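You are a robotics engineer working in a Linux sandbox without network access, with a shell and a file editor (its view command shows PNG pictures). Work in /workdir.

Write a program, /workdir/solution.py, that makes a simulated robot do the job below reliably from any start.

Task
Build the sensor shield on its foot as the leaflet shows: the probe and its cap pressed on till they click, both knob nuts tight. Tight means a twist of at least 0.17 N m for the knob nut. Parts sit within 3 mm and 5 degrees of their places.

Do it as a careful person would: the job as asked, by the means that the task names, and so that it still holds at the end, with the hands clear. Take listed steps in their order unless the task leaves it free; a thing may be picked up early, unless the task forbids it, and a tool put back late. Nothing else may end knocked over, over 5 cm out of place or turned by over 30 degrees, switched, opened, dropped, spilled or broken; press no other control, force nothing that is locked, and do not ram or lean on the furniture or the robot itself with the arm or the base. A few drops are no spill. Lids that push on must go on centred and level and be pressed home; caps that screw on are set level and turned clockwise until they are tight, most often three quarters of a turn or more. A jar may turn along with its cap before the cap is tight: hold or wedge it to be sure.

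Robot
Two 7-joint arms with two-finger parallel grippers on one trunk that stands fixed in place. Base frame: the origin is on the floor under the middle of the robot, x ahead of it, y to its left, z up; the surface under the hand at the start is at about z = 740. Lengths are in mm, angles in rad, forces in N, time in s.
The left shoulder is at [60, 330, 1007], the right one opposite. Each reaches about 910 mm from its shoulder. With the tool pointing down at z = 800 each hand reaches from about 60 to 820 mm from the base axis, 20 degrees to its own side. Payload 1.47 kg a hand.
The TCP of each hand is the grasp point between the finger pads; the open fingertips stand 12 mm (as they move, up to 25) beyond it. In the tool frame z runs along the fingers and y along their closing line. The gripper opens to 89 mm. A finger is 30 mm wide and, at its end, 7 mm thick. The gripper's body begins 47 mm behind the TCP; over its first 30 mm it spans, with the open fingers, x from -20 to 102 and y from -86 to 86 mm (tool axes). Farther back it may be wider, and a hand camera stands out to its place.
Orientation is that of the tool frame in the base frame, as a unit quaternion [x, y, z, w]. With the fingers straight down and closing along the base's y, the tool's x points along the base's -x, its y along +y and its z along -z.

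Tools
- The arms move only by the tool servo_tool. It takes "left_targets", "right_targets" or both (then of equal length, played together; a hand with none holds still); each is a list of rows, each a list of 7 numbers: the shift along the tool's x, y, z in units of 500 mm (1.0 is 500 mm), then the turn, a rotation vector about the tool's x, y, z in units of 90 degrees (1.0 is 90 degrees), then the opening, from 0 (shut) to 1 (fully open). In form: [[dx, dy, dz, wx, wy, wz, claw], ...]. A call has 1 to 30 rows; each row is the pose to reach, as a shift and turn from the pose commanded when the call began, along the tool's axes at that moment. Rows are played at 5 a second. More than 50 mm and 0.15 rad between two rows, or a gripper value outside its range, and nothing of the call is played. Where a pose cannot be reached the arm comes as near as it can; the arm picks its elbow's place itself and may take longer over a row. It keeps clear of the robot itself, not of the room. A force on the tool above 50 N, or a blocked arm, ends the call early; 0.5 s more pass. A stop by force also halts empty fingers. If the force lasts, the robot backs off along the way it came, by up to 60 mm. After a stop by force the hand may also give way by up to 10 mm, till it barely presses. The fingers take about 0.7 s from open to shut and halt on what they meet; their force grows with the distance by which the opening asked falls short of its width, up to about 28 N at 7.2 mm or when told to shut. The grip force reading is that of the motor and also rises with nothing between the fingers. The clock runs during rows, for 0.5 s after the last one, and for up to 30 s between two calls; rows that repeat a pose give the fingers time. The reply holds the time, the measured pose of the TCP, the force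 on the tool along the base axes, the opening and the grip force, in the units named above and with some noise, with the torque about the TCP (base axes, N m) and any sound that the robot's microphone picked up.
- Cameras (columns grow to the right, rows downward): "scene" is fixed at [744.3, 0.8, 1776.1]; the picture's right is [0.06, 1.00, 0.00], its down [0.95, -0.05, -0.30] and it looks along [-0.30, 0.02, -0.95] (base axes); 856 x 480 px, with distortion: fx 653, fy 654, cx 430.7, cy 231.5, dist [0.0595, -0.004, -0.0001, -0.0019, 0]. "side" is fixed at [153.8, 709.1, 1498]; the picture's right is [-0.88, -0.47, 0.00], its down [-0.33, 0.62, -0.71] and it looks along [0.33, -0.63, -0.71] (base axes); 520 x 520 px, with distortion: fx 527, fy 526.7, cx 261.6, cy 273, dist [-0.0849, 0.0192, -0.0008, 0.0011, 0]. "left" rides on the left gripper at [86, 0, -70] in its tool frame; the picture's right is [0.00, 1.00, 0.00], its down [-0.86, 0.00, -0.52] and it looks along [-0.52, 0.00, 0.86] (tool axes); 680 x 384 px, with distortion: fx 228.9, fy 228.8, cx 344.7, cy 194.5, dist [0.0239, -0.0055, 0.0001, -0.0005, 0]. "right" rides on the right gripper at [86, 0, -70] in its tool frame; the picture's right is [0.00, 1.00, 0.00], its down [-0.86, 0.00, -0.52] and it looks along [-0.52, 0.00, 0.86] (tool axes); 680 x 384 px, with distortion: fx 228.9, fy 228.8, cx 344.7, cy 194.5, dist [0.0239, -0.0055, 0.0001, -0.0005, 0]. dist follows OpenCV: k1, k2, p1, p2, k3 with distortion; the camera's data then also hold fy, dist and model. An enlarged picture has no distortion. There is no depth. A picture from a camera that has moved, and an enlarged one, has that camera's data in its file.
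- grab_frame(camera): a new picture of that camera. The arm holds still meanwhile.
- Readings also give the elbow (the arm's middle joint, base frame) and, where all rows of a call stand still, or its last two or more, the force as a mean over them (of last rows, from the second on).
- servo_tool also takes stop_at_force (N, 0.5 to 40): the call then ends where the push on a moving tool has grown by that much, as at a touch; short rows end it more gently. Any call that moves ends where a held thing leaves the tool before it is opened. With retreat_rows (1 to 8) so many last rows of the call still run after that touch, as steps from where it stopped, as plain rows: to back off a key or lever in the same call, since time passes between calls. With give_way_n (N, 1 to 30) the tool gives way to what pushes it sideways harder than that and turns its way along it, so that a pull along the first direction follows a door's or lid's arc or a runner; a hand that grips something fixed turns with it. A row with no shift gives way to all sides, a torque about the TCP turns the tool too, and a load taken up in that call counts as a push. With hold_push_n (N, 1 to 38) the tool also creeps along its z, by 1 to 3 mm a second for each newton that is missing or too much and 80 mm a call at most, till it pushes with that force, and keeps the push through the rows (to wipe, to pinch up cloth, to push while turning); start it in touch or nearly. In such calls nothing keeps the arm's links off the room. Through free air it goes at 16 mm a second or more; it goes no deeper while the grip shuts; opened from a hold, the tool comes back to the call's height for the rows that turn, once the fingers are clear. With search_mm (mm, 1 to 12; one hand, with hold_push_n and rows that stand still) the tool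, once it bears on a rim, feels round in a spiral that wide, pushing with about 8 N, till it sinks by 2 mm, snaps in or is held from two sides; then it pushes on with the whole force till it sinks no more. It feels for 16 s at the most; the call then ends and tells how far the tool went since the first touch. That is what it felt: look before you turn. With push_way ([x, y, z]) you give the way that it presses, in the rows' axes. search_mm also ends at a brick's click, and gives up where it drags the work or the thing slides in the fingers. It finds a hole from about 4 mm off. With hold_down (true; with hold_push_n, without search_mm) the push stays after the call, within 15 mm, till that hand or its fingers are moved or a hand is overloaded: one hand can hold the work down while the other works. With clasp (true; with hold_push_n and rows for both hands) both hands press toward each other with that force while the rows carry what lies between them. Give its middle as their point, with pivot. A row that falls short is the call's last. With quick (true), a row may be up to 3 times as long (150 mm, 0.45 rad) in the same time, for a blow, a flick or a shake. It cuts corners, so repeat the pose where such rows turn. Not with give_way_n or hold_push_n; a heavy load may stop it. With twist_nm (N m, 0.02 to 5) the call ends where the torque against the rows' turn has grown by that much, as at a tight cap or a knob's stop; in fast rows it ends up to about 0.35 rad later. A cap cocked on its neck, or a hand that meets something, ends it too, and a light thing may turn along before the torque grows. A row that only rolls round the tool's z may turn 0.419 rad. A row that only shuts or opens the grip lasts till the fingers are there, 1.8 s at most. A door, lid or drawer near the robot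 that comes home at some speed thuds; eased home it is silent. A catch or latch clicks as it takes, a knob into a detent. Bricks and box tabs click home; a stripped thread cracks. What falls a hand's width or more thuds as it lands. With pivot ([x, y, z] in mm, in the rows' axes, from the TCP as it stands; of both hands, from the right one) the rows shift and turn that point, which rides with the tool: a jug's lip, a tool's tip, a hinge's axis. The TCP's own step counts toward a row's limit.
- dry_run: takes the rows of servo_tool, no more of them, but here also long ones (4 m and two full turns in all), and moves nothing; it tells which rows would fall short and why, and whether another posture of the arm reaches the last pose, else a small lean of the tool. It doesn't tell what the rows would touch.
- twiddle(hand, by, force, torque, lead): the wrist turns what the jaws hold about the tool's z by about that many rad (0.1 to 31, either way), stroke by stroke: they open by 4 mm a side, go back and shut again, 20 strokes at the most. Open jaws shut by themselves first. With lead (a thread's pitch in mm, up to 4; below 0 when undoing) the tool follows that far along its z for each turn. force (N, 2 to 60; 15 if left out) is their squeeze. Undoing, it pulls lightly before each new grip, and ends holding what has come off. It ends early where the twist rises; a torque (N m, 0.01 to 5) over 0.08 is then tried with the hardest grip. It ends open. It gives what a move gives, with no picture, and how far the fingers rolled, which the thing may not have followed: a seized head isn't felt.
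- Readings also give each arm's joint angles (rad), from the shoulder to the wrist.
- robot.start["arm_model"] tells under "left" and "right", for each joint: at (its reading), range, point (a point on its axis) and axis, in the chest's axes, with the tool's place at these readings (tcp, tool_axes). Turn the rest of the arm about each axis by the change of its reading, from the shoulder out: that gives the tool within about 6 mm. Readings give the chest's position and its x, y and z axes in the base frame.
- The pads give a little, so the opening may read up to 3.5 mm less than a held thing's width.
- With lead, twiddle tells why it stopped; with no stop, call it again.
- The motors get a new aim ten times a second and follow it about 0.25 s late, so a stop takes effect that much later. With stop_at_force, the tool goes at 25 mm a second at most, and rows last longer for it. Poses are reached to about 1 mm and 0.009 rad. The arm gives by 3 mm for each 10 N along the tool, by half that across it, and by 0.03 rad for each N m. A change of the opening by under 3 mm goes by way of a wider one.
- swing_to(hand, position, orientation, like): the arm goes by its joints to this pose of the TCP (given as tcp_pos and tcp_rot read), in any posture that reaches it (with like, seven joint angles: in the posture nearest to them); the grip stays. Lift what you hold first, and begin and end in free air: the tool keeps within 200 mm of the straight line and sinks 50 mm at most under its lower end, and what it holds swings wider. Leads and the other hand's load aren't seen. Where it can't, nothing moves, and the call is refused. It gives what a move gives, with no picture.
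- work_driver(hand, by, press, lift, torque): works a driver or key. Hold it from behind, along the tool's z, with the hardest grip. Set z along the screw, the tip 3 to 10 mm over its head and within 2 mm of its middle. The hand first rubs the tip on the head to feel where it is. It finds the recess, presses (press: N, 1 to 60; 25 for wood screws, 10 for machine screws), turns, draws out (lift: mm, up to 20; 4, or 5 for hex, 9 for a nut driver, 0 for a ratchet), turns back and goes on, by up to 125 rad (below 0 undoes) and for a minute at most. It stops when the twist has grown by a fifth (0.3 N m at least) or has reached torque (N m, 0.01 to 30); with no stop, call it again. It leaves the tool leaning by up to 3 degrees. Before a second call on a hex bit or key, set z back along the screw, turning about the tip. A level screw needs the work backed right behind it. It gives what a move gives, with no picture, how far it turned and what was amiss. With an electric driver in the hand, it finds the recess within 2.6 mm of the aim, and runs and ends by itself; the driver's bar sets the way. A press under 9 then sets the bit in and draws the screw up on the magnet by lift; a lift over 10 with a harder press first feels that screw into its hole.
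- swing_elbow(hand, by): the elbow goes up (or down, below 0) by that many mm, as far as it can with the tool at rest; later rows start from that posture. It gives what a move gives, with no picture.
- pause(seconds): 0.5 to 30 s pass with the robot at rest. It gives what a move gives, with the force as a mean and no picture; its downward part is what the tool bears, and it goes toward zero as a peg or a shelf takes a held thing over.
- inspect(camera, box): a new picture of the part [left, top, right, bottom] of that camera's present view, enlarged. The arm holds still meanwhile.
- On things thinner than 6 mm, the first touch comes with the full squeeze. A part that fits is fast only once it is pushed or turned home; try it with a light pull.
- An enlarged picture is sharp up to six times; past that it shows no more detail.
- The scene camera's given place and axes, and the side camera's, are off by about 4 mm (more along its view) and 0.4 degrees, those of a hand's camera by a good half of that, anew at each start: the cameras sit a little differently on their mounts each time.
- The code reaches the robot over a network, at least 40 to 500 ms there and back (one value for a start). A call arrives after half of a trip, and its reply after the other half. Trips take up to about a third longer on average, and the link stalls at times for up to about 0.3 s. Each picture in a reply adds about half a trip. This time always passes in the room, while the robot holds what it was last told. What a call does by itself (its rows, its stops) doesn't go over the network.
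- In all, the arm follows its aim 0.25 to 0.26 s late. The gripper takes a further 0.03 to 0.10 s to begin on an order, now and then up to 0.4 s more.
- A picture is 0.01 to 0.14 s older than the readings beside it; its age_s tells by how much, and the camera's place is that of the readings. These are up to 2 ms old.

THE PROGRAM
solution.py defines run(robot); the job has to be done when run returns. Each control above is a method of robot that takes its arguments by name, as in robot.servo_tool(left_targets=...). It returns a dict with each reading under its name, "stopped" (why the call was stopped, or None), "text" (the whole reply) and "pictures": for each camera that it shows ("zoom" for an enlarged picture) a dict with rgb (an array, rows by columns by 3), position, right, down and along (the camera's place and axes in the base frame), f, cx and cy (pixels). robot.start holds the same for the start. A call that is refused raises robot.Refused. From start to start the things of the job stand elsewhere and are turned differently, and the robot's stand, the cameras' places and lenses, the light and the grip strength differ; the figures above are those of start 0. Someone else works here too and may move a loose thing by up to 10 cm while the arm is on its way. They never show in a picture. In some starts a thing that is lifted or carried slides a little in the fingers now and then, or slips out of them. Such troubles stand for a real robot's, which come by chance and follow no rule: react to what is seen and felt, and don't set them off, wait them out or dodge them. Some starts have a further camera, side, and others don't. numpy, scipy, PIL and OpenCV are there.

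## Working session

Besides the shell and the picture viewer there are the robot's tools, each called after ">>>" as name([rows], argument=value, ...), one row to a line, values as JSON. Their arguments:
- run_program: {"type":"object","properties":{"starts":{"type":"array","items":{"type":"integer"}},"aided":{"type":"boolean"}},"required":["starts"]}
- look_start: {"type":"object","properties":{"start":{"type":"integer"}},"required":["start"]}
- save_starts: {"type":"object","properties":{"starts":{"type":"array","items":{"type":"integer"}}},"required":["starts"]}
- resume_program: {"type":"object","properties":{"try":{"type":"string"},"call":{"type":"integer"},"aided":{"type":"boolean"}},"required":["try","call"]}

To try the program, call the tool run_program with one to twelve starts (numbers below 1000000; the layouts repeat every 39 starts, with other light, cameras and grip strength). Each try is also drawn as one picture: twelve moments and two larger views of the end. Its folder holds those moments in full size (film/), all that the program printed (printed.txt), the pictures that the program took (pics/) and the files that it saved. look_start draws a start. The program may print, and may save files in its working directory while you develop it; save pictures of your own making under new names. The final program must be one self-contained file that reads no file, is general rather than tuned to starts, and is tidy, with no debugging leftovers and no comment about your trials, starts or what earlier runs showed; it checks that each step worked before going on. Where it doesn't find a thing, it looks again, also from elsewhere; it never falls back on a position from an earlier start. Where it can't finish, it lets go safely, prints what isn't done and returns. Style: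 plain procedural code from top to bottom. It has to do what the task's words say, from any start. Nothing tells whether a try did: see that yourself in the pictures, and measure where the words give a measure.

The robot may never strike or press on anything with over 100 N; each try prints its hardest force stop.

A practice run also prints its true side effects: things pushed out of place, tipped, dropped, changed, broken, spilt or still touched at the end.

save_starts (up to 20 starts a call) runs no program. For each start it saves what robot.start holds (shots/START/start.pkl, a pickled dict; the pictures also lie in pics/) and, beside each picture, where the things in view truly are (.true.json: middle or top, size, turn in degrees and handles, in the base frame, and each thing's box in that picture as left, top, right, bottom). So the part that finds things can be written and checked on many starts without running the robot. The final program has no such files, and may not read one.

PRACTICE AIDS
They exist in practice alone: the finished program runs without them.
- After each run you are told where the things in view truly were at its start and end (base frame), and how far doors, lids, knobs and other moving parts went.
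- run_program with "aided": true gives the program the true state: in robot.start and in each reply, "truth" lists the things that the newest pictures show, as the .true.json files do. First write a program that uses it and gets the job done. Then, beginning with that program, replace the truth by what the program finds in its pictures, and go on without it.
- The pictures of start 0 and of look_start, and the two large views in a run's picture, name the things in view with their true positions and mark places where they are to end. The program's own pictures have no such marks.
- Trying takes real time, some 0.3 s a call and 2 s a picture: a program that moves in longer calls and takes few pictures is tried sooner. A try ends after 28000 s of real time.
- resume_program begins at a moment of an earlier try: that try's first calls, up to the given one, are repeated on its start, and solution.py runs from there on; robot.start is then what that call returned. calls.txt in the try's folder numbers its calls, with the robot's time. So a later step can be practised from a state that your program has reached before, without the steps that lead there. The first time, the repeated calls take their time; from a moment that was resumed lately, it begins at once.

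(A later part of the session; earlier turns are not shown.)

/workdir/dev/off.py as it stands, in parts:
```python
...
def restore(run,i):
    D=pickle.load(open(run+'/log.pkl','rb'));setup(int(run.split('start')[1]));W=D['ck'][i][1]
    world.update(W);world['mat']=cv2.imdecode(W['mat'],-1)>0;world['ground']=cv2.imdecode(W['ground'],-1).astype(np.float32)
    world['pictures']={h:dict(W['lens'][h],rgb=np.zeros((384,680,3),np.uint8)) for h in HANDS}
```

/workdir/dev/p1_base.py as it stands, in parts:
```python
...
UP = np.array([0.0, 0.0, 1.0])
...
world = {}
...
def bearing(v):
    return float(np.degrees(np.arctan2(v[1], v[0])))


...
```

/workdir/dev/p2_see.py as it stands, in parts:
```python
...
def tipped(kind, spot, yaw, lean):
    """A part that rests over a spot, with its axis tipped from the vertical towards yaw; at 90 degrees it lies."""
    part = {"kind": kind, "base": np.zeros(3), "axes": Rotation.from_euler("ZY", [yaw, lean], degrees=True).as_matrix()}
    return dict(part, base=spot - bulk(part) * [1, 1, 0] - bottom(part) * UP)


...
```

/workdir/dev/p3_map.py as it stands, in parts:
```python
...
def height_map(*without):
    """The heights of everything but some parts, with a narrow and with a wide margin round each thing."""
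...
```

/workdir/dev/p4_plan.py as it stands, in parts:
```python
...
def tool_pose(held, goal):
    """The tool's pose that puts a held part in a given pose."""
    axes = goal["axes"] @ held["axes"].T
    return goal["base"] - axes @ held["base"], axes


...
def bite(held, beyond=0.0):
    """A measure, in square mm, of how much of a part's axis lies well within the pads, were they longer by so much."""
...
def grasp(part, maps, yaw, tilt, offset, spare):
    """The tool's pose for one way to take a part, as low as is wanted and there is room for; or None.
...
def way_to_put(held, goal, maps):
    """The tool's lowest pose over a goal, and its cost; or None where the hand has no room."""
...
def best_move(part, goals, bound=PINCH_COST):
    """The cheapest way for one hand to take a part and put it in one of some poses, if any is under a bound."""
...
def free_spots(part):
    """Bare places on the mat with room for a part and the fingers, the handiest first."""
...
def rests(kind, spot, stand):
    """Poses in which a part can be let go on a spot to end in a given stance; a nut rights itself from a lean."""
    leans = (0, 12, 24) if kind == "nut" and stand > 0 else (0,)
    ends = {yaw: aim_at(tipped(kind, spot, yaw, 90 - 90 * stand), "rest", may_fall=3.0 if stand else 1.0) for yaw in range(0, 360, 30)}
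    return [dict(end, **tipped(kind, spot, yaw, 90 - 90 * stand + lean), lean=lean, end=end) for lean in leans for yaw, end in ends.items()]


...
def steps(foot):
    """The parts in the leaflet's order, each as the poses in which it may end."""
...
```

>>> run_program(starts=[39,42,43,53,60,45,76,41,50,44,46,113], aided=true)

```text
start 39: the program ran to its end; ended at 1492 s after 754 calls; force stops 0; side effects: none; picture: runs/026_start39/film.png
truly, at the start (base frame, mm): shield spacer middle [327.0, -320.0, 748.0], turned 9.0 degrees; shield spacer middle [547.0, 155.0, 759.0], turned 97.0 degrees; louvre ring middle [435.0, 235.0, 763.0], turned -90.0 degrees; shield spacer middle [439.0, -90.0, 759.0], turned 155.0 degrees; shield spacer middle [479.0, -89.0, 759.0], turned -63.0 degrees; louvre ring middle [435.0, 385.0, 763.0], turned -90.0 degrees; shield spacer middle [551.0, -341.0, 746.0], turned -2.0 degrees; shield spacer middle [444.0, 12.0, 759.0], turned 118.0 degrees; louvre ring middle [585.0, 235.0, 763.0], turned -90.0 degrees; shield spacer middle [360.0, -52.0, 759.0], turned -97.0 degrees; shield spacer middle [336.0, 19.0, 748.0], turned -129.0 degrees; louvre ring middle [585.0, 385.0, 763.0], turned -90.0 degrees; shield spacer middle [663.0, -146.0, 759.0], turned -131.0 degrees; shield spacer middle [336.0, -156.0, 748.0], turned -26.0 degrees; shield roof middle [580.0, -100.0, 764.0], turned -90.0 degrees; temperature probe middle [439.0, 90.0, 775.0], turned 111.0 degrees
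truly, at the end (base frame, mm): shield spacer middle [530.0, 36.0, 812.0], turned 118.0 degrees; shield spacer middle [532.0, 109.0, 793.0], turned 71.0 degrees; louvre ring middle [531.0, 73.0, 783.0], turned -91.0 degrees; shield spacer middle [532.0, 109.0, 830.0], turned 156.0 degrees; shield spacer middle [530.0, 36.0, 775.0], turned -8.0 degrees; louvre ring middle [531.0, 72.0, 838.0], turned -91.0 degrees; shield spacer middle [530.0, 36.0, 849.0], turned -39.0 degrees; shield spacer middle [531.0, 110.0, 775.0], turned 116.0 degrees; louvre ring middle [531.0, 72.0, 820.0], turned -91.0 degrees; shield spacer middle [532.0, 109.0, 812.0], turned -58.0 degrees; shield spacer middle [531.0, 109.0, 849.0], turned -127.0 degrees; louvre ring middle [531.0, 71.0, 802.0], turned -91.0 degrees; shield spacer middle [530.0, 35.0, 793.0], turned -99.0 degrees; shield spacer middle [529.0, 36.0, 830.0], turned 66.0 degrees; shield roof middle [530.0, 73.0, 858.0], turned -92.0 degrees; temperature probe middle [531.0, 72.0, 791.0], turned 95.0 degrees
Trying a spacer of level 3 again: the left hand did not get to [555.  59. 918.].
The sensor shield is built.

start 42: the program ran to its end; ended at 723 s after 254 calls; force stops 0; side effects: none; picture: runs/026_start42/film.png
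truly, at the start (base frame, mm): shield spacer middle [358.0, 181.0, 759.0], turned 174.0 degrees; shield spacer middle [369.0, -15.0, 759.0], turned 180.0 degrees; louvre ring middle [440.0, 253.0, 763.0], turned -178.0 degrees; shield spacer middle [682.0, -181.0, 748.0], turned -85.0 degrees; shield spacer middle [327.0, -164.0, 748.0], turned -95.0 degrees; louvre ring middle [435.0, 435.0, 763.0], turned -90.0 degrees; shield spacer middle [415.0, -273.0, 759.0], turned 18.0 degrees; shield spacer middle [393.0, -94.0, 759.0], turned -99.0 degrees; louvre ring middle [604.0, 260.0, 763.0], turned 80.0 degrees; shield spacer middle [541.0, -269.0, 759.0], turned 127.0 degrees; shield spacer middle [339.0, -46.0, 748.0], turned 65.0 degrees; louvre ring middle [585.0, 435.0, 763.0], turned -90.0 degrees; shield spacer middle [588.0, -252.0, 759.0], turned 172.0 degrees; shield spacer middle [333.0, -109.0, 748.0], turned -64.0 degrees; shield roof middle [580.0, -50.0, 764.0], turned -90.0 degrees; temperature probe middle [332.0, 340.0, 764.0], turned 25.0 degrees
truly, at the end (base frame, mm): shield spacer middle [358.0, 181.0, 759.0], turned 174.0 degrees; shield spacer middle [369.0, -15.0, 759.0], turned 180.0 degrees; louvre ring middle [440.0, 253.0, 763.0], turned -178.0 degrees; shield spacer middle [682.0, -181.0, 748.0], turned -85.0 degrees; shield spacer middle [327.0, -164.0, 748.0], turned -95.0 degrees; louvre ring middle [435.0, 435.0, 763.0], turned -90.0 degrees; shield spacer middle [415.0, -273.0, 759.0], turned 18.0 degrees; shield spacer middle [393.0, -94.0, 759.0], turned -99.0 degrees; louvre ring middle [604.0, 260.0, 763.0], turned 80.0 degrees; shield spacer middle [541.0, -269.0, 759.0], turned 127.0 degrees; shield spacer middle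 [339.0, -46.0, 748.0], turned 65.0 degrees; louvre ring middle [585.0, 435.0, 763.0], turned -90.0 degrees; shield spacer middle [588.0, -252.0, 759.0], turned 172.0 degrees; shield spacer middle [333.0, -109.0, 748.0], turned -64.0 degrees; shield roof middle [580.0, -50.0, 764.0], turned -90.0 degrees; temperature probe middle [438.0, 289.0, 789.0], turned 34.0 degrees
Trying the probe again: the left hand did not get to [563. 119. 926.].
Trying again: no probe is found that a hand can take.
Trying again: no probe is found that a hand can take.
Stopped: no probe is found that a hand can take.
Not done: the probe, the cap, a spacer of level 1, a spacer of level 1, ring 1, a spacer of level 2, a spacer of level 2, ring 2, a spacer of level 3, a spacer of level 3, ring 3, a spacer of level 4, a spacer of level 4, ring 4, a spacer of level 5, a spacer of level 5, the roof, a knob nut, a knob nut, the tightening of the nuts, the clicks of the probe and its cap.

start 43: the program ran to its end; ended at 1460 s after 675 calls; force stops 0; side effects: none; picture: runs/026_start43/film.png
truly, at the start (base frame, mm): shield spacer middle [341.0, 304.0, 748.0], turned 135.0 degrees; shield spacer middle [327.0, 270.0, 746.0], turned 82.0 degrees; louvre ring middle [435.0, 285.0, 763.0], turned -90.0 degrees; shield spacer middle [654.0, 68.0, 759.0], turned 137.0 degrees; shield spacer middle [501.0, -287.0, 748.0], turned -54.0 degrees; louvre ring middle [435.0, 435.0, 763.0], turned -90.0 degrees; shield spacer middle [684.0, -242.0, 748.0], turned 71.0 degrees; shield spacer middle [336.0, 102.0, 748.0], turned -51.0 degrees; louvre ring middle [585.0, 285.0, 763.0], turned -90.0 degrees; shield spacer middle [324.0, -17.0, 748.0], turned -115.0 degrees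; shield spacer middle [369.0, -88.0, 759.0], turned -176.0 degrees; louvre ring middle [585.0, 435.0, 763.0], turned -90.0 degrees; shield spacer middle [663.0, -26.0, 759.0], turned -53.0 degrees; shield spacer middle [488.0, -69.0, 759.0], turned 70.0 degrees; shield roof middle [580.0, -50.0, 764.0], turned -90.0 degrees; temperature probe middle [326.0, 412.0, 748.0], turned -89.0 degrees
truly, at the end (base frame, mm): shield spacer middle [529.0, 86.0, 830.0], turned 114.0 degrees; shield spacer middle [532.0, 160.0, 849.0], turned -24.0 degrees; louvre ring middle [531.0, 123.0, 838.0], turned -92.0 degrees; shield spacer middle [531.0, 159.0, 775.0], turned 132.0 degrees; shield spacer middle [532.0, 160.0, 830.0], turned -46.0 degrees; louvre ring middle [531.0, 123.0, 820.0], turned -92.0 degrees; shield spacer middle [529.0, 86.0, 849.0], turned 34.0 degrees; shield spacer middle [529.0, 86.0, 812.0], turned -5.0 degrees; louvre ring middle [530.0, 122.0, 802.0], turned -92.0 degrees; shield spacer middle [529.0, 86.0, 793.0], turned -50.0 degrees; shield spacer middle [532.0, 159.0, 793.0], turned -113.0 degrees; louvre ring middle [531.0, 122.0, 783.0], turned -92.0 degrees; shield spacer middle [532.0, 159.0, 812.0], turned 3.0 degrees; shield spacer middle [529.0, 86.0, 775.0], turned 91.0 degrees; shield roof middle [531.0, 123.0, 858.0], turned -92.0 degrees; temperature probe middle [531.0, 123.0, 791.0], turned 169.0 degrees
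The sensor shield is built.

start 53: the program ran to its end; ended at 1736 s after 920 calls; force stops 0; side effects: none; picture: runs/026_start53/film.png
truly, at the start (base frame, mm): shield spacer middle [484.0, -94.0, 759.0], turned -48.0 degrees; shield spacer middle [692.0, -148.0, 748.0], turned 16.0 degrees; louvre ring middle [435.0, 285.0, 763.0], turned -90.0 degrees; shield spacer middle [362.0, 187.0, 759.0], turned 45.0 degrees; shield spacer middle [333.0, 54.0, 748.0], turned -167.0 degrees; louvre ring middle [435.0, 435.0, 763.0], turned -90.0 degrees; shield spacer middle [678.0, -7.0, 746.0], turned -88.0 degrees; shield spacer middle [429.0, -241.0, 759.0], turned 80.0 degrees; louvre ring middle [585.0, 285.0, 763.0], turned -90.0 degrees; shield spacer middle [342.0, 132.0, 746.0], turned -93.0 degrees; shield spacer middle [339.0, -188.0, 748.0], turned 177.0 degrees; louvre ring middle [585.0, 435.0, 763.0], turned -90.0 degrees; shield spacer middle [323.0, -148.0, 746.0], turned 72.0 degrees; shield spacer middle [378.0, -300.0, 748.0], turned -90.0 degrees; shield roof middle [580.0, -50.0, 764.0], turned -90.0 degrees; temperature probe middle [325.0, 217.0, 748.0], turned -88.0 degrees
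truly, at the end (base frame, mm): shield spacer middle [530.0, 155.0, 793.0], turned -4.0 degrees; shield spacer middle [530.0, 82.0, 775.0], turned 97.0 degrees; louvre ring middle [530.0, 118.0, 838.0], turned -91.0 degrees; shield spacer middle [530.0, 156.0, 775.0], turned -12.0 degrees; shield spacer middle [530.0, 83.0, 812.0], turned -107.0 degrees; louvre ring middle [530.0, 118.0, 820.0], turned -90.0 degrees; shield spacer middle [530.0, 83.0, 849.0], turned 55.0 degrees; shield spacer middle [530.0, 82.0, 793.0], turned 132.0 degrees; louvre ring middle [529.0, 119.0, 802.0], turned -90.0 degrees; shield spacer middle [530.0, 156.0, 849.0], turned 143.0 degrees; shield spacer middle [530.0, 155.0, 830.0], turned -93.0 degrees; louvre ring middle [530.0, 118.0, 783.0], turned -91.0 degrees; shield spacer middle [530.0, 83.0, 830.0], turned 39.0 degrees; shield spacer middle [530.0, 156.0, 812.0], turned -95.0 degrees; shield roof middle [531.0, 120.0, 858.0], turned -91.0 degrees; temperature probe middle [530.0, 119.0, 791.0], turned 24.0 degrees
Trying ring 1 again: the left hand did not get to [634. 120. 967.].
The sensor shield is built.

start 60: the program ran to its end; ended at 1288 s after 665 calls; force stops 0; side effects: none; picture: runs/026_start60/film.png
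truly, at the start (base frame, mm): shield spacer middle [445.0, -446.0, 748.0], turned 124.0 degrees; shield spacer middle [421.0, -215.0, 759.0], turned -120.0 degrees; louvre ring middle [378.0, 112.0, 763.0], turned 179.0 degrees; shield spacer middle [281.0, -33.0, 748.0], turned -165.0 degrees; shield spacer middle [611.0, -15.0, 759.0], turned -151.0 degrees; louvre ring middle [385.0, 285.0, 763.0], turned -90.0 degrees; shield spacer middle [363.0, -195.0, 759.0], turned 104.0 degrees; shield spacer middle [333.0, 23.0, 759.0], turned -129.0 degrees; louvre ring middle [535.0, 135.0, 763.0], turned -90.0 degrees; shield spacer middle [395.0, -43.0, 759.0], turned -31.0 degrees; shield spacer middle [360.0, -424.0, 759.0], turned -74.0 degrees; louvre ring middle [535.0, 285.0, 763.0], turned -90.0 degrees; shield spacer middle [398.0, -96.0, 759.0], turned 10.0 degrees; shield spacer middle [310.0, -439.0, 748.0], turned 86.0 degrees; shield roof middle [520.0, -172.0, 764.0], turned -180.0 degrees; temperature probe middle [308.0, -235.0, 775.0], turned 104.0 degrees
truly, at the end (base frame, mm): shield spacer middle [480.0, 8.0, 830.0], turned 111.0 degrees; shield spacer middle [480.0, -65.0, 793.0], turned -145.0 degrees; louvre ring middle [480.0, -28.0, 802.0], turned 90.0 degrees; shield spacer middle [480.0, -65.0, 812.0], turned 131.0 degrees; shield spacer middle [480.0, 8.0, 793.0], turned -167.0 degrees; louvre ring middle [480.0, -28.0, 820.0], turned -90.0 degrees; shield spacer middle [481.0, -66.0, 830.0], turned 62.0 degrees; shield spacer middle [480.0, 8.0, 849.0], turned -155.0 degrees; louvre ring middle [480.0, -28.0, 783.0], turned -90.0 degrees; shield spacer middle [480.0, 8.0, 812.0], turned -5.0 degrees; shield spacer middle [481.0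, -66.0, 775.0], turned -83.0 degrees; louvre ring middle [479.0, -30.0, 838.0], turned -90.0 degrees; shield spacer middle [480.0, 8.0, 775.0], turned 12.0 degrees; shield spacer middle [480.0, -65.0, 849.0], turned 85.0 degrees; shield roof middle [481.0, -28.0, 858.0], turned -90.0 degrees; temperature probe middle [480.0, -29.0, 791.0], turned 89.0 degrees
Trying ring 1 again: the fingers met something on their way to the ring.
The sensor shield is built.

start 45: the program ran to its end; ended at 1485 s after 742 calls; force stops 0; side effects: none; picture: runs/026_start45/film.png
truly, at the start (base frame, mm): shield spacer middle [378.0, -32.0, 759.0], turned 116.0 degrees; shield spacer middle [496.0, 201.0, 759.0], turned -167.0 degrees; louvre ring middle [326.0, 278.0, 763.0], turned 95.0 degrees; shield spacer middle [577.0, 93.0, 759.0], turned 73.0 degrees; shield spacer middle [266.0, 70.0, 746.0], turned -83.0 degrees; louvre ring middle [385.0, 435.0, 763.0], turned -90.0 degrees; shield spacer middle [466.0, -294.0, 748.0], turned -161.0 degrees; shield spacer middle [272.0, 111.0, 748.0], turned 147.0 degrees; louvre ring middle [535.0, 285.0, 763.0], turned -90.0 degrees; shield spacer middle [332.0, -272.0, 759.0], turned 81.0 degrees; shield spacer middle [289.0, -143.0, 746.0], turned 144.0 degrees; louvre ring middle [535.0, 435.0, 763.0], turned -90.0 degrees; shield spacer middle [553.0, -272.0, 759.0], turned -37.0 degrees; shield spacer middle [279.0, -3.0, 748.0], turned -138.0 degrees; shield roof middle [500.0, -36.0, 764.0], turned -4.0 degrees; temperature probe middle [441.0, 301.0, 775.0], turned 21.0 degrees
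truly, at the end (base frame, mm): shield spacer middle [482.0, 158.0, 775.0], turned 130.0 degrees; shield spacer middle [480.0, 84.0, 812.0], turned 170.0 degrees; louvre ring middle [480.0, 121.0, 820.0], turned 88.0 degrees; shield spacer middle [480.0, 85.0, 775.0], turned 121.0 degrees; shield spacer middle [479.0, 84.0, 830.0], turned -25.0 degrees; louvre ring middle [480.0, 120.0, 838.0], turned -91.0 degrees; shield spacer middle [482.0, 158.0, 830.0], turned -144.0 degrees; shield spacer middle [480.0, 84.0, 793.0], turned -131.0 degrees; louvre ring middle [480.0, 121.0, 783.0], turned -91.0 degrees; shield spacer middle [481.0, 158.0, 812.0], turned 129.0 degrees; shield spacer middle [479.0, 85.0, 849.0], turned -116.0 degrees; louvre ring middle [480.0, 120.0, 802.0], turned -91.0 degrees; shield spacer middle [481.0, 159.0, 849.0], turned -34.0 degrees; shield spacer middle [481.0, 157.0, 793.0], turned -81.0 degrees; shield roof middle [481.0, 122.0, 858.0], turned 88.0 degrees; temperature probe middle [480.0, 121.0, 791.0], turned 19.0 degrees
Trying a spacer of level 1 again: the spacer is not between the fingers.
The sensor shield is built.

start 76: the program ran to its end; ended at 2227 s after 984 calls; force stops 0; side effects: none; picture: runs/026_start76/film.png
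truly, at the start (base frame, mm): shield spacer middle [759.0, 117.0, 759.0], turned 35.0 degrees; shield spacer middle [725.0, -218.0, 759.0], turned 51.0 degrees; louvre ring middle [535.0, 335.0, 763.0], turned -90.0 degrees; shield spacer middle [504.0, 228.0, 759.0], turned -14.0 degrees; shield spacer middle [711.0, 252.0, 759.0], turned 97.0 degrees; louvre ring middle [535.0, 485.0, 763.0], turned -90.0 degrees; shield spacer middle [589.0, -239.0, 748.0], turned -55.0 degrees; shield spacer middle [439.0, -155.0, 748.0], turned 124.0 degrees; louvre ring middle [685.0, 335.0, 763.0], turned -90.0 degrees; shield spacer middle [590.0, 57.0, 759.0], turned -97.0 degrees; shield spacer middle [538.0, 137.0, 759.0], turned -152.0 degrees; louvre ring middle [685.0, 485.0, 763.0], turned -90.0 degrees; shield spacer middle [533.0, 56.0, 759.0], turned -19.0 degrees; shield spacer middle [439.0, 69.0, 748.0], turned 157.0 degrees; shield roof middle [680.0, 0.0, 764.0], turned -90.0 degrees; temperature probe middle [531.0, 14.0, 775.0], turned -123.0 degrees
truly, at the end (base frame, mm): shield spacer middle [630.0, 207.0, 812.0], turned 26.0 degrees; shield spacer middle [630.0, 134.0, 830.0], turned 155.0 degrees; louvre ring middle [629.0, 171.0, 838.0], turned -90.0 degrees; shield spacer middle [630.0, 207.0, 849.0], turned 1.0 degrees; shield spacer middle [629.0, 207.0, 793.0], turned 86.0 degrees; louvre ring middle [630.0, 170.0, 802.0], turned -90.0 degrees; shield spacer middle [630.0, 134.0, 849.0], turned -55.0 degrees; shield spacer middle [630.0, 134.0, 812.0], turned -161.0 degrees; louvre ring middle [629.0, 170.0, 783.0], turned -90.0 degrees; shield spacer middle [629.0, 207.0, 775.0], turned -53.0 degrees; shield spacer middle [630.0, 133.0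, 775.0], turned -142.0 degrees; louvre ring middle [630.0, 171.0, 820.0], turned -90.0 degrees; shield spacer middle [629.0, 133.0, 793.0], turned 67.0 degrees; shield spacer middle [629.0, 208.0, 830.0], turned -112.0 degrees; shield roof middle [629.0, 171.0, 858.0], turned -90.0 degrees; temperature probe middle [630.0, 170.0, 791.0], turned -78.0 degrees
Trying ring 3 again: the ring is not between the fingers.
Trying again: a knob nut does not get to its place.
Trying again: a knob nut does not get to its place.
Stopped: a knob nut does not get to its place.
Not done: a knob nut, the tightening of the nuts.

start 41: the program ran to its end; ended at 2264 s after 967 calls; force stops 0; side effects: none; picture: runs/026_start41/film.png
truly, at the start (base frame, mm): shield spacer middle [547.0, -68.0, 759.0], turned 39.0 degrees; shield spacer middle [746.0, -262.0, 746.0], turned 84.0 degrees; louvre ring middle [493.0, 177.0, 763.0], turned 77.0 degrees; shield spacer middle [391.0, -100.0, 746.0], turned 90.0 degrees; shield spacer middle [415.0, -179.0, 759.0], turned 130.0 degrees; louvre ring middle [485.0, 335.0, 763.0], turned -90.0 degrees; shield spacer middle [417.0, -399.0, 748.0], turned 156.0 degrees; shield spacer middle [509.0, -62.0, 759.0], turned 15.0 degrees; louvre ring middle [635.0, 185.0, 763.0], turned -90.0 degrees; shield spacer middle [389.0, -234.0, 748.0], turned 50.0 degrees; shield spacer middle [734.0, -287.0, 748.0], turned -46.0 degrees; louvre ring middle [635.0, 335.0, 763.0], turned -90.0 degrees; shield spacer middle [481.0, -238.0, 759.0], turned 93.0 degrees; shield spacer middle [385.0, -148.0, 748.0], turned -15.0 degrees; shield roof middle [630.0, -150.0, 764.0], turned -90.0 degrees; temperature probe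 middle [391.0, 272.0, 764.0], turned -169.0 degrees
truly, at the end (base frame, mm): shield spacer middle [583.0, -17.0, 775.0], turned 17.0 degrees; shield spacer middle [583.0, -17.0, 849.0], turned -157.0 degrees; louvre ring middle [581.0, 20.0, 783.0], turned 93.0 degrees; shield spacer middle [583.0, -16.0, 830.0], turned 159.0 degrees; shield spacer middle [579.0, 57.0, 793.0], turned -175.0 degrees; louvre ring middle [580.0, 20.0, 838.0], turned -87.0 degrees; shield spacer middle [583.0, -17.0, 812.0], turned 129.0 degrees; shield spacer middle [579.0, 58.0, 775.0], turned -20.0 degrees; louvre ring middle [581.0, 20.0, 802.0], turned -87.0 degrees; shield spacer middle [579.0, 57.0, 830.0], turned 156.0 degrees; shield spacer middle [579.0, 57.0, 849.0], turned 2.0 degrees; louvre ring middle [580.0, 19.0, 820.0], turned -87.0 degrees; shield spacer middle [583.0, -17.0, 793.0], turned 66.0 degrees; shield spacer middle [579.0, 57.0, 812.0], turned 63.0 degrees; shield roof middle [582.0, 21.0, 858.0], turned -87.0 degrees; temperature probe middle [581.0, 20.0, 791.0], turned 134.0 degrees
Trying a spacer of level 1 again: the spacer is not between the fingers.
Trying again: a knob nut does not get to its place.
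Trying again: a knob nut does not get to its place.
Stopped: a knob nut does not get to its place.
Not done: a knob nut, the tightening of the nuts.

start 50: the program ran to its end; ended at 1571 s after 892 calls; force stops 0; side effects: none; picture: runs/026_start50/film.png
truly, at the start (base frame, mm): shield spacer middle [477.0, -441.0, 748.0], turned 157.0 degrees; shield spacer middle [692.0, -280.0, 759.0], turned -161.0 degrees; louvre ring middle [535.0, 135.0, 763.0], turned -90.0 degrees; shield spacer middle [434.0, -391.0, 746.0], turned 91.0 degrees; shield spacer middle [752.0, -47.0, 759.0], turned 154.0 degrees; louvre ring middle [535.0, 285.0, 763.0], turned -90.0 degrees; shield spacer middle [579.0, -222.0, 759.0], turned 108.0 degrees; shield spacer middle [480.0, -214.0, 759.0], turned -137.0 degrees; louvre ring middle [685.0, 135.0, 763.0], turned -90.0 degrees; shield spacer middle [557.0, -129.0, 759.0], turned -79.0 degrees; shield spacer middle [442.0, -328.0, 746.0], turned -90.0 degrees; louvre ring middle [685.0, 285.0, 763.0], turned -90.0 degrees; shield spacer middle [778.0, -311.0, 746.0], turned -89.0 degrees; shield spacer middle [429.0, -215.0, 748.0], turned -170.0 degrees; shield roof middle [691.0, -192.0, 764.0], turned -96.0 degrees; temperature probe middle [425.0, -150.0, 764.0], turned 118.0 degrees
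truly, at the end (base frame, mm): shield spacer middle [629.0, -66.0, 812.0], turned 165.0 degrees; shield spacer middle [627.0, 8.0, 775.0], turned -105.0 degrees; louvre ring middle [627.0, -28.0, 783.0], turned -88.0 degrees; shield spacer middle [630.0, -65.0, 830.0], turned 127.0 degrees; shield spacer middle [627.0, 8.0, 830.0], turned 162.0 degrees; louvre ring middle [629.0, -28.0, 838.0], turned -89.0 degrees; shield spacer middle [629.0, -66.0, 775.0], turned 159.0 degrees; shield spacer middle [627.0, 8.0, 812.0], turned -149.0 degrees; louvre ring middle [628.0, -30.0, 820.0], turned -88.0 degrees; shield spacer middle [627.0, 8.0, 793.0], turned -114.0 degrees; shield spacer middle [627.0, 8.0, 849.0], turned 96.0 degrees; louvre ring middle [629.0, -30.0, 802.0], turned -88.0 degrees; shield spacer middle [630.0, -65.0, 849.0], turned -93.0 degrees; shield spacer middle [630.0, -66.0, 793.0], turned 138.0 degrees; shield roof middle [628.0, -28.0, 858.0], turned -88.0 degrees; temperature probe middle [628.0, -29.0, 791.0], turned 60.0 degrees
The sensor shield is built.

start 44: the program ran to its end; ended at 1197 s after 639 calls; force stops 0; side effects: none; picture: runs/026_start44/film.png
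truly, at the start (base frame, mm): shield spacer middle [567.0, 204.0, 759.0], turned -156.0 degrees; shield spacer middle [633.0, 60.0, 759.0], turned 176.0 degrees; louvre ring middle [435.0, 285.0, 763.0], turned -90.0 degrees; shield spacer middle [356.0, 188.0, 759.0], turned -171.0 degrees; shield spacer middle [662.0, 125.0, 759.0], turned 91.0 degrees; louvre ring middle [435.0, 435.0, 763.0], turned -90.0 degrees; shield spacer middle [374.0, -7.0, 759.0], turned 84.0 degrees; shield spacer middle [691.0, -145.0, 748.0], turned -135.0 degrees; louvre ring middle [585.0, 285.0, 763.0], turned -90.0 degrees; shield spacer middle [328.0, -52.0, 748.0], turned -13.0 degrees; shield spacer middle [471.0, -299.0, 748.0], turned -67.0 degrees; louvre ring middle [585.0, 435.0, 763.0], turned -90.0 degrees; shield spacer middle [322.0, -239.0, 746.0], turned -89.0 degrees; shield spacer middle [340.0, -293.0, 748.0], turned 70.0 degrees; shield roof middle [580.0, -50.0, 764.0], turned -90.0 degrees; temperature probe middle [445.0, 8.0, 775.0], turned 133.0 degrees
truly, at the end (base frame, mm): shield spacer middle [531.0, 157.0, 793.0], turned -175.0 degrees; shield spacer middle [532.0, 156.0, 775.0], turned -146.0 degrees; louvre ring middle [532.0, 119.0, 820.0], turned -91.0 degrees; shield spacer middle [531.0, 156.0, 812.0], turned -141.0 degrees; shield spacer middle [530.0, 83.0, 812.0], turned 128.0 degrees; louvre ring middle [531.0, 119.0, 838.0], turned -91.0 degrees; shield spacer middle [531.0, 157.0, 830.0], turned 81.0 degrees; shield spacer middle [531.0, 83.0, 775.0], turned -60.0 degrees; louvre ring middle [531.0, 119.0, 802.0], turned -91.0 degrees; shield spacer middle [531.0, 82.0, 793.0], turned 39.0 degrees; shield spacer middle [532.0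, 157.0, 849.0], turned -68.0 degrees; louvre ring middle [531.0, 120.0, 783.0], turned -90.0 degrees; shield spacer middle [531.0, 83.0, 849.0], turned 50.0 degrees; shield spacer middle [531.0, 83.0, 830.0], turned 50.0 degrees; shield roof middle [532.0, 121.0, 858.0], turned -90.0 degrees; temperature probe middle [531.0, 120.0, 791.0], turned 103.0 degrees
The sensor shield is built.

start 46: the program ran to its end; ended at 1402 s after 804 calls; force stops 0; side effects: none; picture: runs/026_start46/film.png
truly, at the start (base frame, mm): shield spacer middle [338.0, -180.0, 748.0], turned 108.0 degrees; shield spacer middle [338.0, 310.0, 748.0], turned 121.0 degrees; louvre ring middle [435.0, 335.0, 763.0], turned -90.0 degrees; shield spacer middle [665.0, 126.0, 759.0], turned 48.0 degrees; shield spacer middle [404.0, -219.0, 759.0], turned -44.0 degrees; louvre ring middle [435.0, 485.0, 763.0], turned -90.0 degrees; shield spacer middle [336.0, -31.0, 748.0], turned 151.0 degrees; shield spacer middle [430.0, -25.0, 759.0], turned 127.0 degrees; louvre ring middle [585.0, 335.0, 763.0], turned -90.0 degrees; shield spacer middle [377.0, 30.0, 759.0], turned -86.0 degrees; shield spacer middle [655.0, 92.0, 759.0], turned 8.0 degrees; louvre ring middle [585.0, 485.0, 763.0], turned -90.0 degrees; shield spacer middle [334.0, -217.0, 748.0], turned 15.0 degrees; shield spacer middle [493.0, 20.0, 759.0], turned -96.0 degrees; shield roof middle [580.0, 0.0, 764.0], turned -90.0 degrees; temperature probe middle [326.0, -109.0, 764.0], turned 34.0 degrees
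truly, at the end (base frame, mm): shield spacer middle [531.0, 206.0, 830.0], turned -160.0 degrees; shield spacer middle [530.0, 207.0, 849.0], turned 25.0 degrees; louvre ring middle [531.0, 169.0, 838.0], turned -90.0 degrees; shield spacer middle [530.0, 133.0, 849.0], turned 60.0 degrees; shield spacer middle [531.0, 206.0, 812.0], turned 15.0 degrees; louvre ring middle [530.0, 169.0, 820.0], turned -91.0 degrees; shield spacer middle [530.0, 133.0, 830.0], turned -117.0 degrees; shield spacer middle [530.0, 133.0, 793.0], turned 172.0 degrees; louvre ring middle [531.0, 169.0, 802.0], turned -90.0 degrees; shield spacer middle [531.0, 206.0, 793.0], turned -44.0 degrees; shield spacer middle [531.0, 207.0, 775.0], turned 1.0 degrees; louvre ring middle [530.0, 169.0, 783.0], turned -91.0 degrees; shield spacer middle [530.0, 133.0, 812.0], turned 89.0 degrees; shield spacer middle [530.0, 133.0, 775.0], turned -58.0 degrees; shield roof middle [530.0, 171.0, 858.0], turned -90.0 degrees; temperature probe middle [531.0, 170.0, 791.0], turned -42.0 degrees
The sensor shield is built.

start 113: the program ran to its end; ended at 576 s after 225 calls; force stops 0; side effects: none; picture: runs/026_start113/film.png
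truly, at the start (base frame, mm): shield spacer middle [436.0, 44.0, 759.0], turned -173.0 degrees; shield spacer middle [643.0, 24.0, 759.0], turned -74.0 degrees; louvre ring middle [435.0, 235.0, 763.0], turned -90.0 degrees; shield spacer middle [415.0, -324.0, 759.0], turned 120.0 degrees; shield spacer middle [574.0, -320.0, 759.0], turned 12.0 degrees; louvre ring middle [435.0, 385.0, 763.0], turned -90.0 degrees; shield spacer middle [342.0, -164.0, 748.0], turned -125.0 degrees; shield spacer middle [339.0, 33.0, 748.0], turned 22.0 degrees; louvre ring middle [585.0, 235.0, 763.0], turned -90.0 degrees; shield spacer middle [339.0, -210.0, 748.0], turned 22.0 degrees; shield spacer middle [440.0, 89.0, 759.0], turned 178.0 degrees; louvre ring middle [585.0, 385.0, 763.0], turned -90.0 degrees; shield spacer middle [340.0, -62.0, 746.0], turned 92.0 degrees; shield spacer middle [483.0, -345.0, 748.0], turned 30.0 degrees; shield roof middle [569.0, -77.0, 764.0], turned -174.0 degrees; temperature probe middle [447.0, 13.0, 775.0], turned -6.0 degrees
truly, at the end (base frame, mm): shield spacer middle [436.0, 44.0, 759.0], turned -173.0 degrees; shield spacer middle [643.0, 24.0, 759.0], turned -74.0 degrees; louvre ring middle [435.0, 235.0, 763.0], turned -90.0 degrees; shield spacer middle [415.0, -324.0, 759.0], turned 120.0 degrees; shield spacer middle [574.0, -320.0, 759.0], turned 12.0 degrees; louvre ring middle [435.0, 385.0, 763.0], turned -90.0 degrees; shield spacer middle [342.0, -164.0, 748.0], turned -125.0 degrees; shield spacer middle [339.0, 33.0, 748.0], turned 22.0 degrees; louvre ring middle [585.0, 235.0, 763.0], turned -90.0 degrees; shield spacer middle [339.0, -210.0, 748.0], turned 22.0 degrees; shield spacer middle [440.0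, 89.0, 759.0], turned 178.0 degrees; louvre ring middle [585.0, 385.0, 763.0], turned -90.0 degrees; shield spacer middle [340.0, -62.0, 746.0], turned 92.0 degrees; shield spacer middle [483.0, -345.0, 748.0], turned 30.0 degrees; shield roof middle [569.0, -77.0, 764.0], turned -174.0 degrees; temperature probe middle [523.0, 76.0, 794.0], turned -13.0 degrees
Trying the probe again: the probe has left the fingers.
Trying again: no probe is found that a hand can take.
Trying again: no probe is found that a hand can take.
Stopped: no probe is found that a hand can take.
Not done: the probe, the cap, a spacer of level 1, a spacer of level 1, ring 1, a spacer of level 2, a spacer of level 2, ring 2, a spacer of level 3, a spacer of level 3, ring 3, a spacer of level 4, a spacer of level 4, ring 4, a spacer of level 5, a spacer of level 5, the roof, a knob nut, a knob nut, the tightening of the nuts, the clicks of the probe and its cap.
```

```bash
cd /workdir; for s in 76 41; do echo == $s; tac runs/026_start$s/o.txt | sed '/^do_step.*built 19/q' | tac | grep -v 'settle\|!!\|seen_in\|^route' | cut -c1-180 | head -32; done
```

```text
== 76
do_step t1004 c616 v118 checkpoint 18 built 19 real 2222

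look_closely t1016 c621 v119 nutL164 [ 655.9 -266.2  751.4] 0.39 -> nutL0/180 [ 657.  -267.6  749. ] 0.41 n1
look_closely t1050 c625 v120 nutL0/180 [ 657.  -267.6  749. ] 0.41 -> nutL0/180 [ 657.  -267.9  749. ] 0.43 n1
line_up t1050 c625 v120 right nutL0/180 [ 657.  -267.9  749. ] 0.43 take yaw -15 tilt 0 bite 52 -> rest 0 yaw -15 tilt 0 cost 1.5
pick_up t1058 c631 v121 w 22.4 held [0.1 0.  8.2]
   > lower<set_down<put [1067.0, 635] [606.2   6.2 777.3] F [0.2, 0.4, 0.5] T [0.02, -0.01, 0.0] w 22.4 row 14: FORCE {}
set_down t1067 c635 v121 off [1.1 1.2 0. ] F [0.2, 0.4, 0.5] w 22.4
look_closely t1101 c639 v122 nutL0/180 [605.   5. 760.] 1.00 -> nutL0/180 [605.3   5.6 760. ] 0.45 n1
line_up t1101 c639 v122 right nutL0/180 [605.3   5.6 760. ] 0.45 take yaw 0 tilt 0 bite 52 -> rest 0 yaw 0 tilt 0 cost 1.4
pick_up t1109 c645 v123 w 22.1 held [ 0.7 -0.1  9.2]
   > lower<set_down<put [1116.4, 649] [605.5   5.8 778.1] F [-1.5, -0.2, 1.2] T [-0.02, -0.01, 0.04] w 22.1 row 14: FORCE {}
set_down t1116 c649 v123 off [-0.2  0.6 -0.1] F [-1.5, -0.2, 1.2] w 22.1
look_closely t1150 c653 v124 nutL0/180 [605.   5. 760.] 1.00 -> nutL0/180 [604.9   5.9 760. ] 0.46 n1
line_up t1150 c653 v124 right nutL0/180 [604.9   5.9 760. ] 0.46 take yaw 0 tilt 0 bite 52 -> rest 0 yaw 0 tilt 0 cost 1.4
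pick_up t1158 c660 v125 w 21.1 held [-0.6  0.2  8.1]
   > lower<set_down<put [1166.4, 664] [605.4   5.7 777. ] F [0.8, -0.7, 0.3] T [0.0, -0.01, 0.01] w 21.1 row 15: FORCE {}
set_down t1166 c664 v125 off [ 1.   1.  -0.1] F [0.8, -0.7, 0.3] w 21.1
look_closely t1200 c668 v126 nutL0/180 [605.   5. 760.] 1.00 -> nutL0/180 [606.9   6.3 760. ] 0.46 n1
line_up t1200 c668 v126 right nutL0/180 [606.9   6.3 760. ] 0.46 take yaw 0 tilt 0 bite 52 -> rest 0 yaw 0 tilt 0 cost 1.4
pick_up t1210 c677 v127 w 21.1 held [0.1 0.2 7.8]
   > lower<set_down<put [1218.1, 681] [606.6   4.7 776.7] F [-0.1, -0.6, 0.8] T [0.01, 0.0, 0.0] w 21.1 row 14: FORCE {}
set_down t1218 c681 v127 off [ 1.5 -0.1 -0.1] F [-0.1, -0.6, 0.8] w 21.1
look_closely t1252 c685 v128 nutL0/180 [605.   5. 760.] 1.00 -> nutL0/180 [607.1   5.2 760. ] 0.47 n1
line_up t1252 c685 v128 right nutL0/180 [607.1   5.2 760. ] 0.47 take yaw 0 tilt 0 bite 52 -> rest 0 yaw 0 tilt 0 cost 1.4
pick_up t1261 c692 v129 w 21.2 held [ 0.6 -0.1  7.8]
   > lower<set_down<put [1267.8, 696] [606.    5.4 776.8] F [0.3, 0.2, 0.2] T [-0.01, 0.01, 0.01] w 21.2 row 14: FORCE {}
set_down t1268 c696 v129 off [ 0.4  0.3 -0. ] F [0.3, 0.2, 0.2] w 21.2
look_closely t1302 c700 v130 nutL0/180 [605.   5. 760.] 1.00 -> nutL0/180 [605.8   5.7 760. ] 0.45 n1
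line_up t1302 c700 v130 right nutL0/180 [605.8   5.7 760. ] 0.45 take yaw 0 tilt 0 bite 52 -> rest 0 yaw 0 tilt 0 cost 1.4
pick_up t1309 c705 v131 w 21.1 held [-0.1  0.2  8. ]
   > lower<set_down<put [1317.2, 709] [605.9   4.7 777. ] F [-0.7, 0.2, -0.4] T [-0.01, 0.01, -0.02] w 21.1 row 15: FORCE {}
== 41
do_step t1108 c629 v124 checkpoint 18 built 19 real 2251

look_closely t1117 c633 v125 nutL133 [ 531.6 -429.9  751.4] 0.38 -> nutL0/180 [ 532.  -430.3  749. ] 0.49 n1
look_closely t1148 c635 v126 nutL0/180 [ 532.  -430.3  749. ] 0.49 -> nutL0/180 [ 531.7 -430.1  749. ] 0.50 n1
line_up t1148 c635 v126 right nutL0/180 [ 531.7 -430.1  749. ] 0.50 take yaw -75 tilt 0 bite 52 -> rest 0 yaw -15 tilt 0 cost 1.6
pick_up t1156 c640 v127 w 22.0 held [0.5 0.  9.1]
   > lower<set_down<put [1163.9, 644] [455.4 -45.  778.2] F [0.3, -0.6, 0.0] T [0.0, -0.01, -0.01] w 22.0 row 12: FORCE {}
set_down t1164 c644 v127 off [-0.   0.2  0.1] F [0.3, -0.6, 0.0] w 22.0
look_closely t1198 c648 v128 nutL60/180 [455. -45. 760.] 1.00 -> nutL0/180 [455.4 -44.7 760. ] 0.50 n1
line_up t1198 c648 v128 right nutL0/180 [455.4 -44.7 760. ] 0.50 take yaw 0 tilt 0 bite 52 -> rest 0 yaw 0 tilt 0 cost 1.4
pick_up t1205 c653 v129 w 22.8 held [-0.1  0.   9. ]
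   > lower<set_down<put [1210.8, 657] [455.6 -44.6 777.9] F [-0.7, -0.7, -0.2] T [-0.03, 0.04, 0.0] w 22.8 row 14: FORCE {}
set_down t1211 c657 v129 off [ 0.7  0.4 -0.1] F [-0.7, -0.7, -0.2] w 22.8
look_closely t1244 c661 v130 nutL0/180 [455. -45. 760.] 1.00 -> nutL0/180 [455.9 -44.7 760. ] 0.50 n1
line_up t1244 c661 v130 right nutL0/180 [455.9 -44.7 760. ] 0.50 take yaw 0 tilt 0 bite 52 -> rest 0 yaw 0 tilt 0 cost 1.4
pick_up t1251 c666 v131 w 22.5 held [-0.2  0.   8.9]
   > lower<set_down<put [1257.6, 670] [455.4 -44.5 777.7] F [-0.1, -0.3, -0.1] T [0.01, -0.01, 0.01] w 22.5 row 13: FORCE {}
set_down t1258 c670 v131 off [ 0.6  0.6 -0.2] F [-0.1, -0.3, -0.1] w 22.5
look_closely t1291 c674 v132 nutL0/180 [455. -45. 760.] 1.00 -> nutL0/180 [455.3 -44.5 760. ] 0.50 n1
line_up t1291 c674 v132 right nutL0/180 [455.3 -44.5 760. ] 0.50 take yaw 0 tilt 0 bite 52 -> rest 0 yaw 0 tilt 0 cost 1.4
pick_up t1299 c680 v133 w 22.9 held [ 0.2 -0.2  9.1]
   > lower<set_down<put [1305.1, 684] [455.6 -44.3 777.9] F [0.7, -0.4, 0.2] T [0.0, -0.01, -0.01] w 22.9 row 13: FORCE {}
set_down t1305 c684 v133 off [ 0.4  0.5 -0.2] F [0.7, -0.4, 0.2] w 22.9
look_closely t1338 c688 v134 nutL0/180 [455. -45. 760.] 1.00 -> nutL0/180 [455.3 -44.4 760. ] 0.50 n1
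line_up t1338 c688 v134 right nutL0/180 [455.3 -44.4 760. ] 0.50 take yaw 0 tilt 0 bite 52 -> rest 0 yaw 0 tilt 0 cost 1.4
pick_up t1346 c693 v135 w 22.6 held [-0.8 -0.1  9.4]
   > lower<set_down<put [1351.8, 697] [454.5 -44.7 778.4] F [-0.2, 0.1, 0.1] T [0.0, -0.03, -0.05] w 22.6 row 13: FORCE {}
set_down t1352 c697 v135 off [ 0.3  0.2 -0. ] F [-0.2, 0.1, 0.1] w 22.6
look_closely t1385 c701 v136 nutL0/180 [455. -45. 760.] 1.00 -> nutL0/180 [455.4 -44.3 760. ] 0.50 n1
line_up t1385 c701 v136 right nutL0/180 [455.4 -44.3 760. ] 0.50 take yaw 0 tilt 0 bite 52 -> rest 0 yaw 0 tilt 0 cost 1.4
pick_up t1393 c707 v137 w 22.7 held [-0.7 -0.2  8.4]
   > lower<set_down<put [1399.1, 711] [455.2 -44.1 777.3] F [0.0, -0.1, -0.6] T [0.03, -0.03, 0.02] w 22.7 row 13: FORCE {}
```

```bash
cd /workdir; for s in 42 113; do echo == $s; sed -n '4,26p' runs/026_start$s/o.txt | grep -v 'settle\|^take_stock' | cut -c1-220; done; cat dev/t18.py
```

```text
== 42
get_bearings t109 c46 v17 checkpoint 0 built 1 real 357
look_closely t146 c50 v18 probe [331.6 341.4 763.5] 0.33 -> probe [331.4 341.  763.5] 0.44 n19
line_up t146 c50 v18 left probe [331.4 341.  763.5] 0.44 take yaw 30 tilt 0 bite 57 -> press  yaw 60 tilt 0 cost 1.5
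seen_in_hand t154 c55 v19  d [-0.8 -0.3 -0. ] rot [0. 0. 0.] score 0.41 offset [-0.57  0.51  0.98]
pick_up t155 c56 v19 w 15.8 held [-1.6 -0.3 37.4]
   > swing<swing<cross_over [158.6, 58] [467.3 259.4 915.5] F [0.9, -0.5, -0.2] T [-0.03, -0.03, 0.0] w 0.0  {'heard': 'thud'}
   > swing<swing<cross_over [159.7, 59] [467.1 259.4 915.4] F [0.0, -1.1, 0.9] T [-0.03, -0.03, -0.04] w 0.0 stopped: the held thing left the tool {}
   swing False from [ 0.19 -0.12 -0.01  2.33 -0.01  0.93 -2.17] like [ 0.4   0.29  0.    1.8   0.    1.06 -1.7 ] got [ 0.19 -0.12 -0.01  2.33 -0.01  0.93 -2.17]
look_closely t253 c92 v34 probe [442.6 282.6 774.5] 0.31 -> None n17
 TROUBLE in line_up [452.1, 165] no probe is found that a hand can take
 TROUBLE in do_step [452.1, 165] no probe is found that a hand can take
 TROUBLE in line_up [574.9, 206] no probe is found that a hand can take
 TROUBLE in do_step [574.9, 206] no probe is found that a hand can take
== 113
get_bearings t94 c43 v17 checkpoint 0 built 1 real 348
look_closely t125 c45 v18 probe [448.1  12.4 774.5] 0.36 -> probe [447.8  12.2 774.5] 0.48 n19
line_up t125 c45 v18 right probe [447.8  12.2 774.5] 0.48 take yaw -60 tilt 0 bite 62 -> press  yaw -75 tilt 0 cost 1.3
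seen_in_hand t134 c53 v19  d [-0.6 -0.1 -0. ] rot [ 0. -0.  0.] score 0.42 offset [ 0.87 -1.2   0.56]
pick_up t135 c54 v19 w 16.0 held [-0.3 -0.1 37.1]
route t138 c56 v19 right rise 0.0 fall 0.0 room 43 arch 0.00 may False from [ 0.7   0.21  0.03  1.96 -0.01  0.96 -1.36] to [ 0.67  0.64  0.    1.14  0.    1.36 -1.16]
shift_foot t140 c58 v20  [0.12 0.15] 0.10 -> [530.71  69.64] 90.1
 TROUBLE in press_on [141.7, 59] the probe has left the fingers
 TROUBLE in line_up [320.0, 133] no probe is found that a hand can take
 TROUBLE in do_step [320.0, 133] no probe is found that a hand can take
 TROUBLE in line_up [441.6, 179] no probe is found that a hand can take
 TROUBLE in do_step [441.6, 179] no probe is found that a hand can take
 TROUBLE in line_up [553.4, 222] no probe is found that a hand can take
 TROUBLE in do_step [553.4, 222] no probe is found that a hand can take
# show views with held/known parts: RUN:i,j
exec(open('/workdir/dev/off.py').read())
ims=[]
for a in sys.argv[1:]:
    run,sel=a.split(':');V=load('runs/'+run)
    for i in map(int,sel.split(',')):
        v=V[i];v=dict(v,**{k:x for k,x in mounted(v['hand'],v['picture'],v['mount'],v['bias']).items() if k in('position','axes','tool')});ps=[p for p in v['known']+v['built'][-2:] if in_sight(v,middle(p)[None])[0]]
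        if v['held']: ps.append(in_room(v['held'],*v['tool']))
        im=draw(v,ps,1,False);cv2.putText(im,f"{run[4:]} {i} {v['tag']}",(5,20),0,.7,(0,255,255),2);ims.append(cv2.resize(im,(422,238),interpolation=cv2.INTER_AREA))
ims+=[ims[0]*0]*(-len(ims)%3)
cv2.imwrite('m.png',np.vstack([np.hstack(ims[i:i+3]) for i in range(0,len(ims),3)]))
```

```bash
cd /workdir; cat > dev/t21.py <<'E'
exec(open('/workdir/dev/off.py').read())
def att(a): return f"yaw {bearing(np.cross(a[:,1],UP)):.0f} tilt {np.degrees(np.arctan2(a[2,0],-a[2,2])):.0f}"
for run,spot in (('runs/026_start76',[657,-267.6,740]),('runs/026_start41',[455,-45,751])):
    restore(run,18)
    part=dict(tipped('nut',np.array(spot,float),0,180),rating=.45);world['parts']=[part];world['failed']=[]
    goals=steps(world['built'][0])[18][1]
    for sp in free_spots(part)[:2]:
        t=time.time();m=best_move(part,rests('nut',sp,0),40);print(sp,m and (m['hand'],att(m['axes']),att(m['put axes']),round(m['total'],1),round(m['put cost'],1),round(m['cost'],1),bite(m['held'])),round(time.time()-t,1))
    maps=height_map(part)
    for tilt in (0,30,45,60,-30):
      for off in (0,-4,4,8,-8):
        tk=grasp(part,maps,0,tilt,off,10)
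        if tk:
            W=[way_to_put(tk['held'],dict(g,**{'may fall':99}),maps) for g in rests('nut',sp,0)]
            print(tilt,off,round(bite(tk['held'])),tk['pinch'],sorted({(att(w['put axes']).split('tilt')[1],round(w['put place'][2]-tool_pose(tk['held'],w['goal'])[0][2],1)) for w in W if w}))
E
python dev/t21.py; python dev/t18.py 026_start42:20,21,34 026_start113:21,22,23
```

```text
[605.   5. 751.] None 1.7
[505. 100. 751.] None 1.7
0 0 52 False []
0 -4 52 False []
0 4 52 False []
0 8 52 False []
0 -8 52 False []
-30 0 36 False []
-30 -4 24 False []
-30 4 28 False []
-30 -8 13 False []
[455. -45. 751.] None 2.0
[460. 125. 751.] None 2.0
0 0 52 False []
0 -4 52 False []
0 4 52 False []
0 8 52 False []
0 -8 52 False []
-30 0 36 False []
-30 -4 24 False []
-30 4 28 False []
-30 -8 13 False []
```

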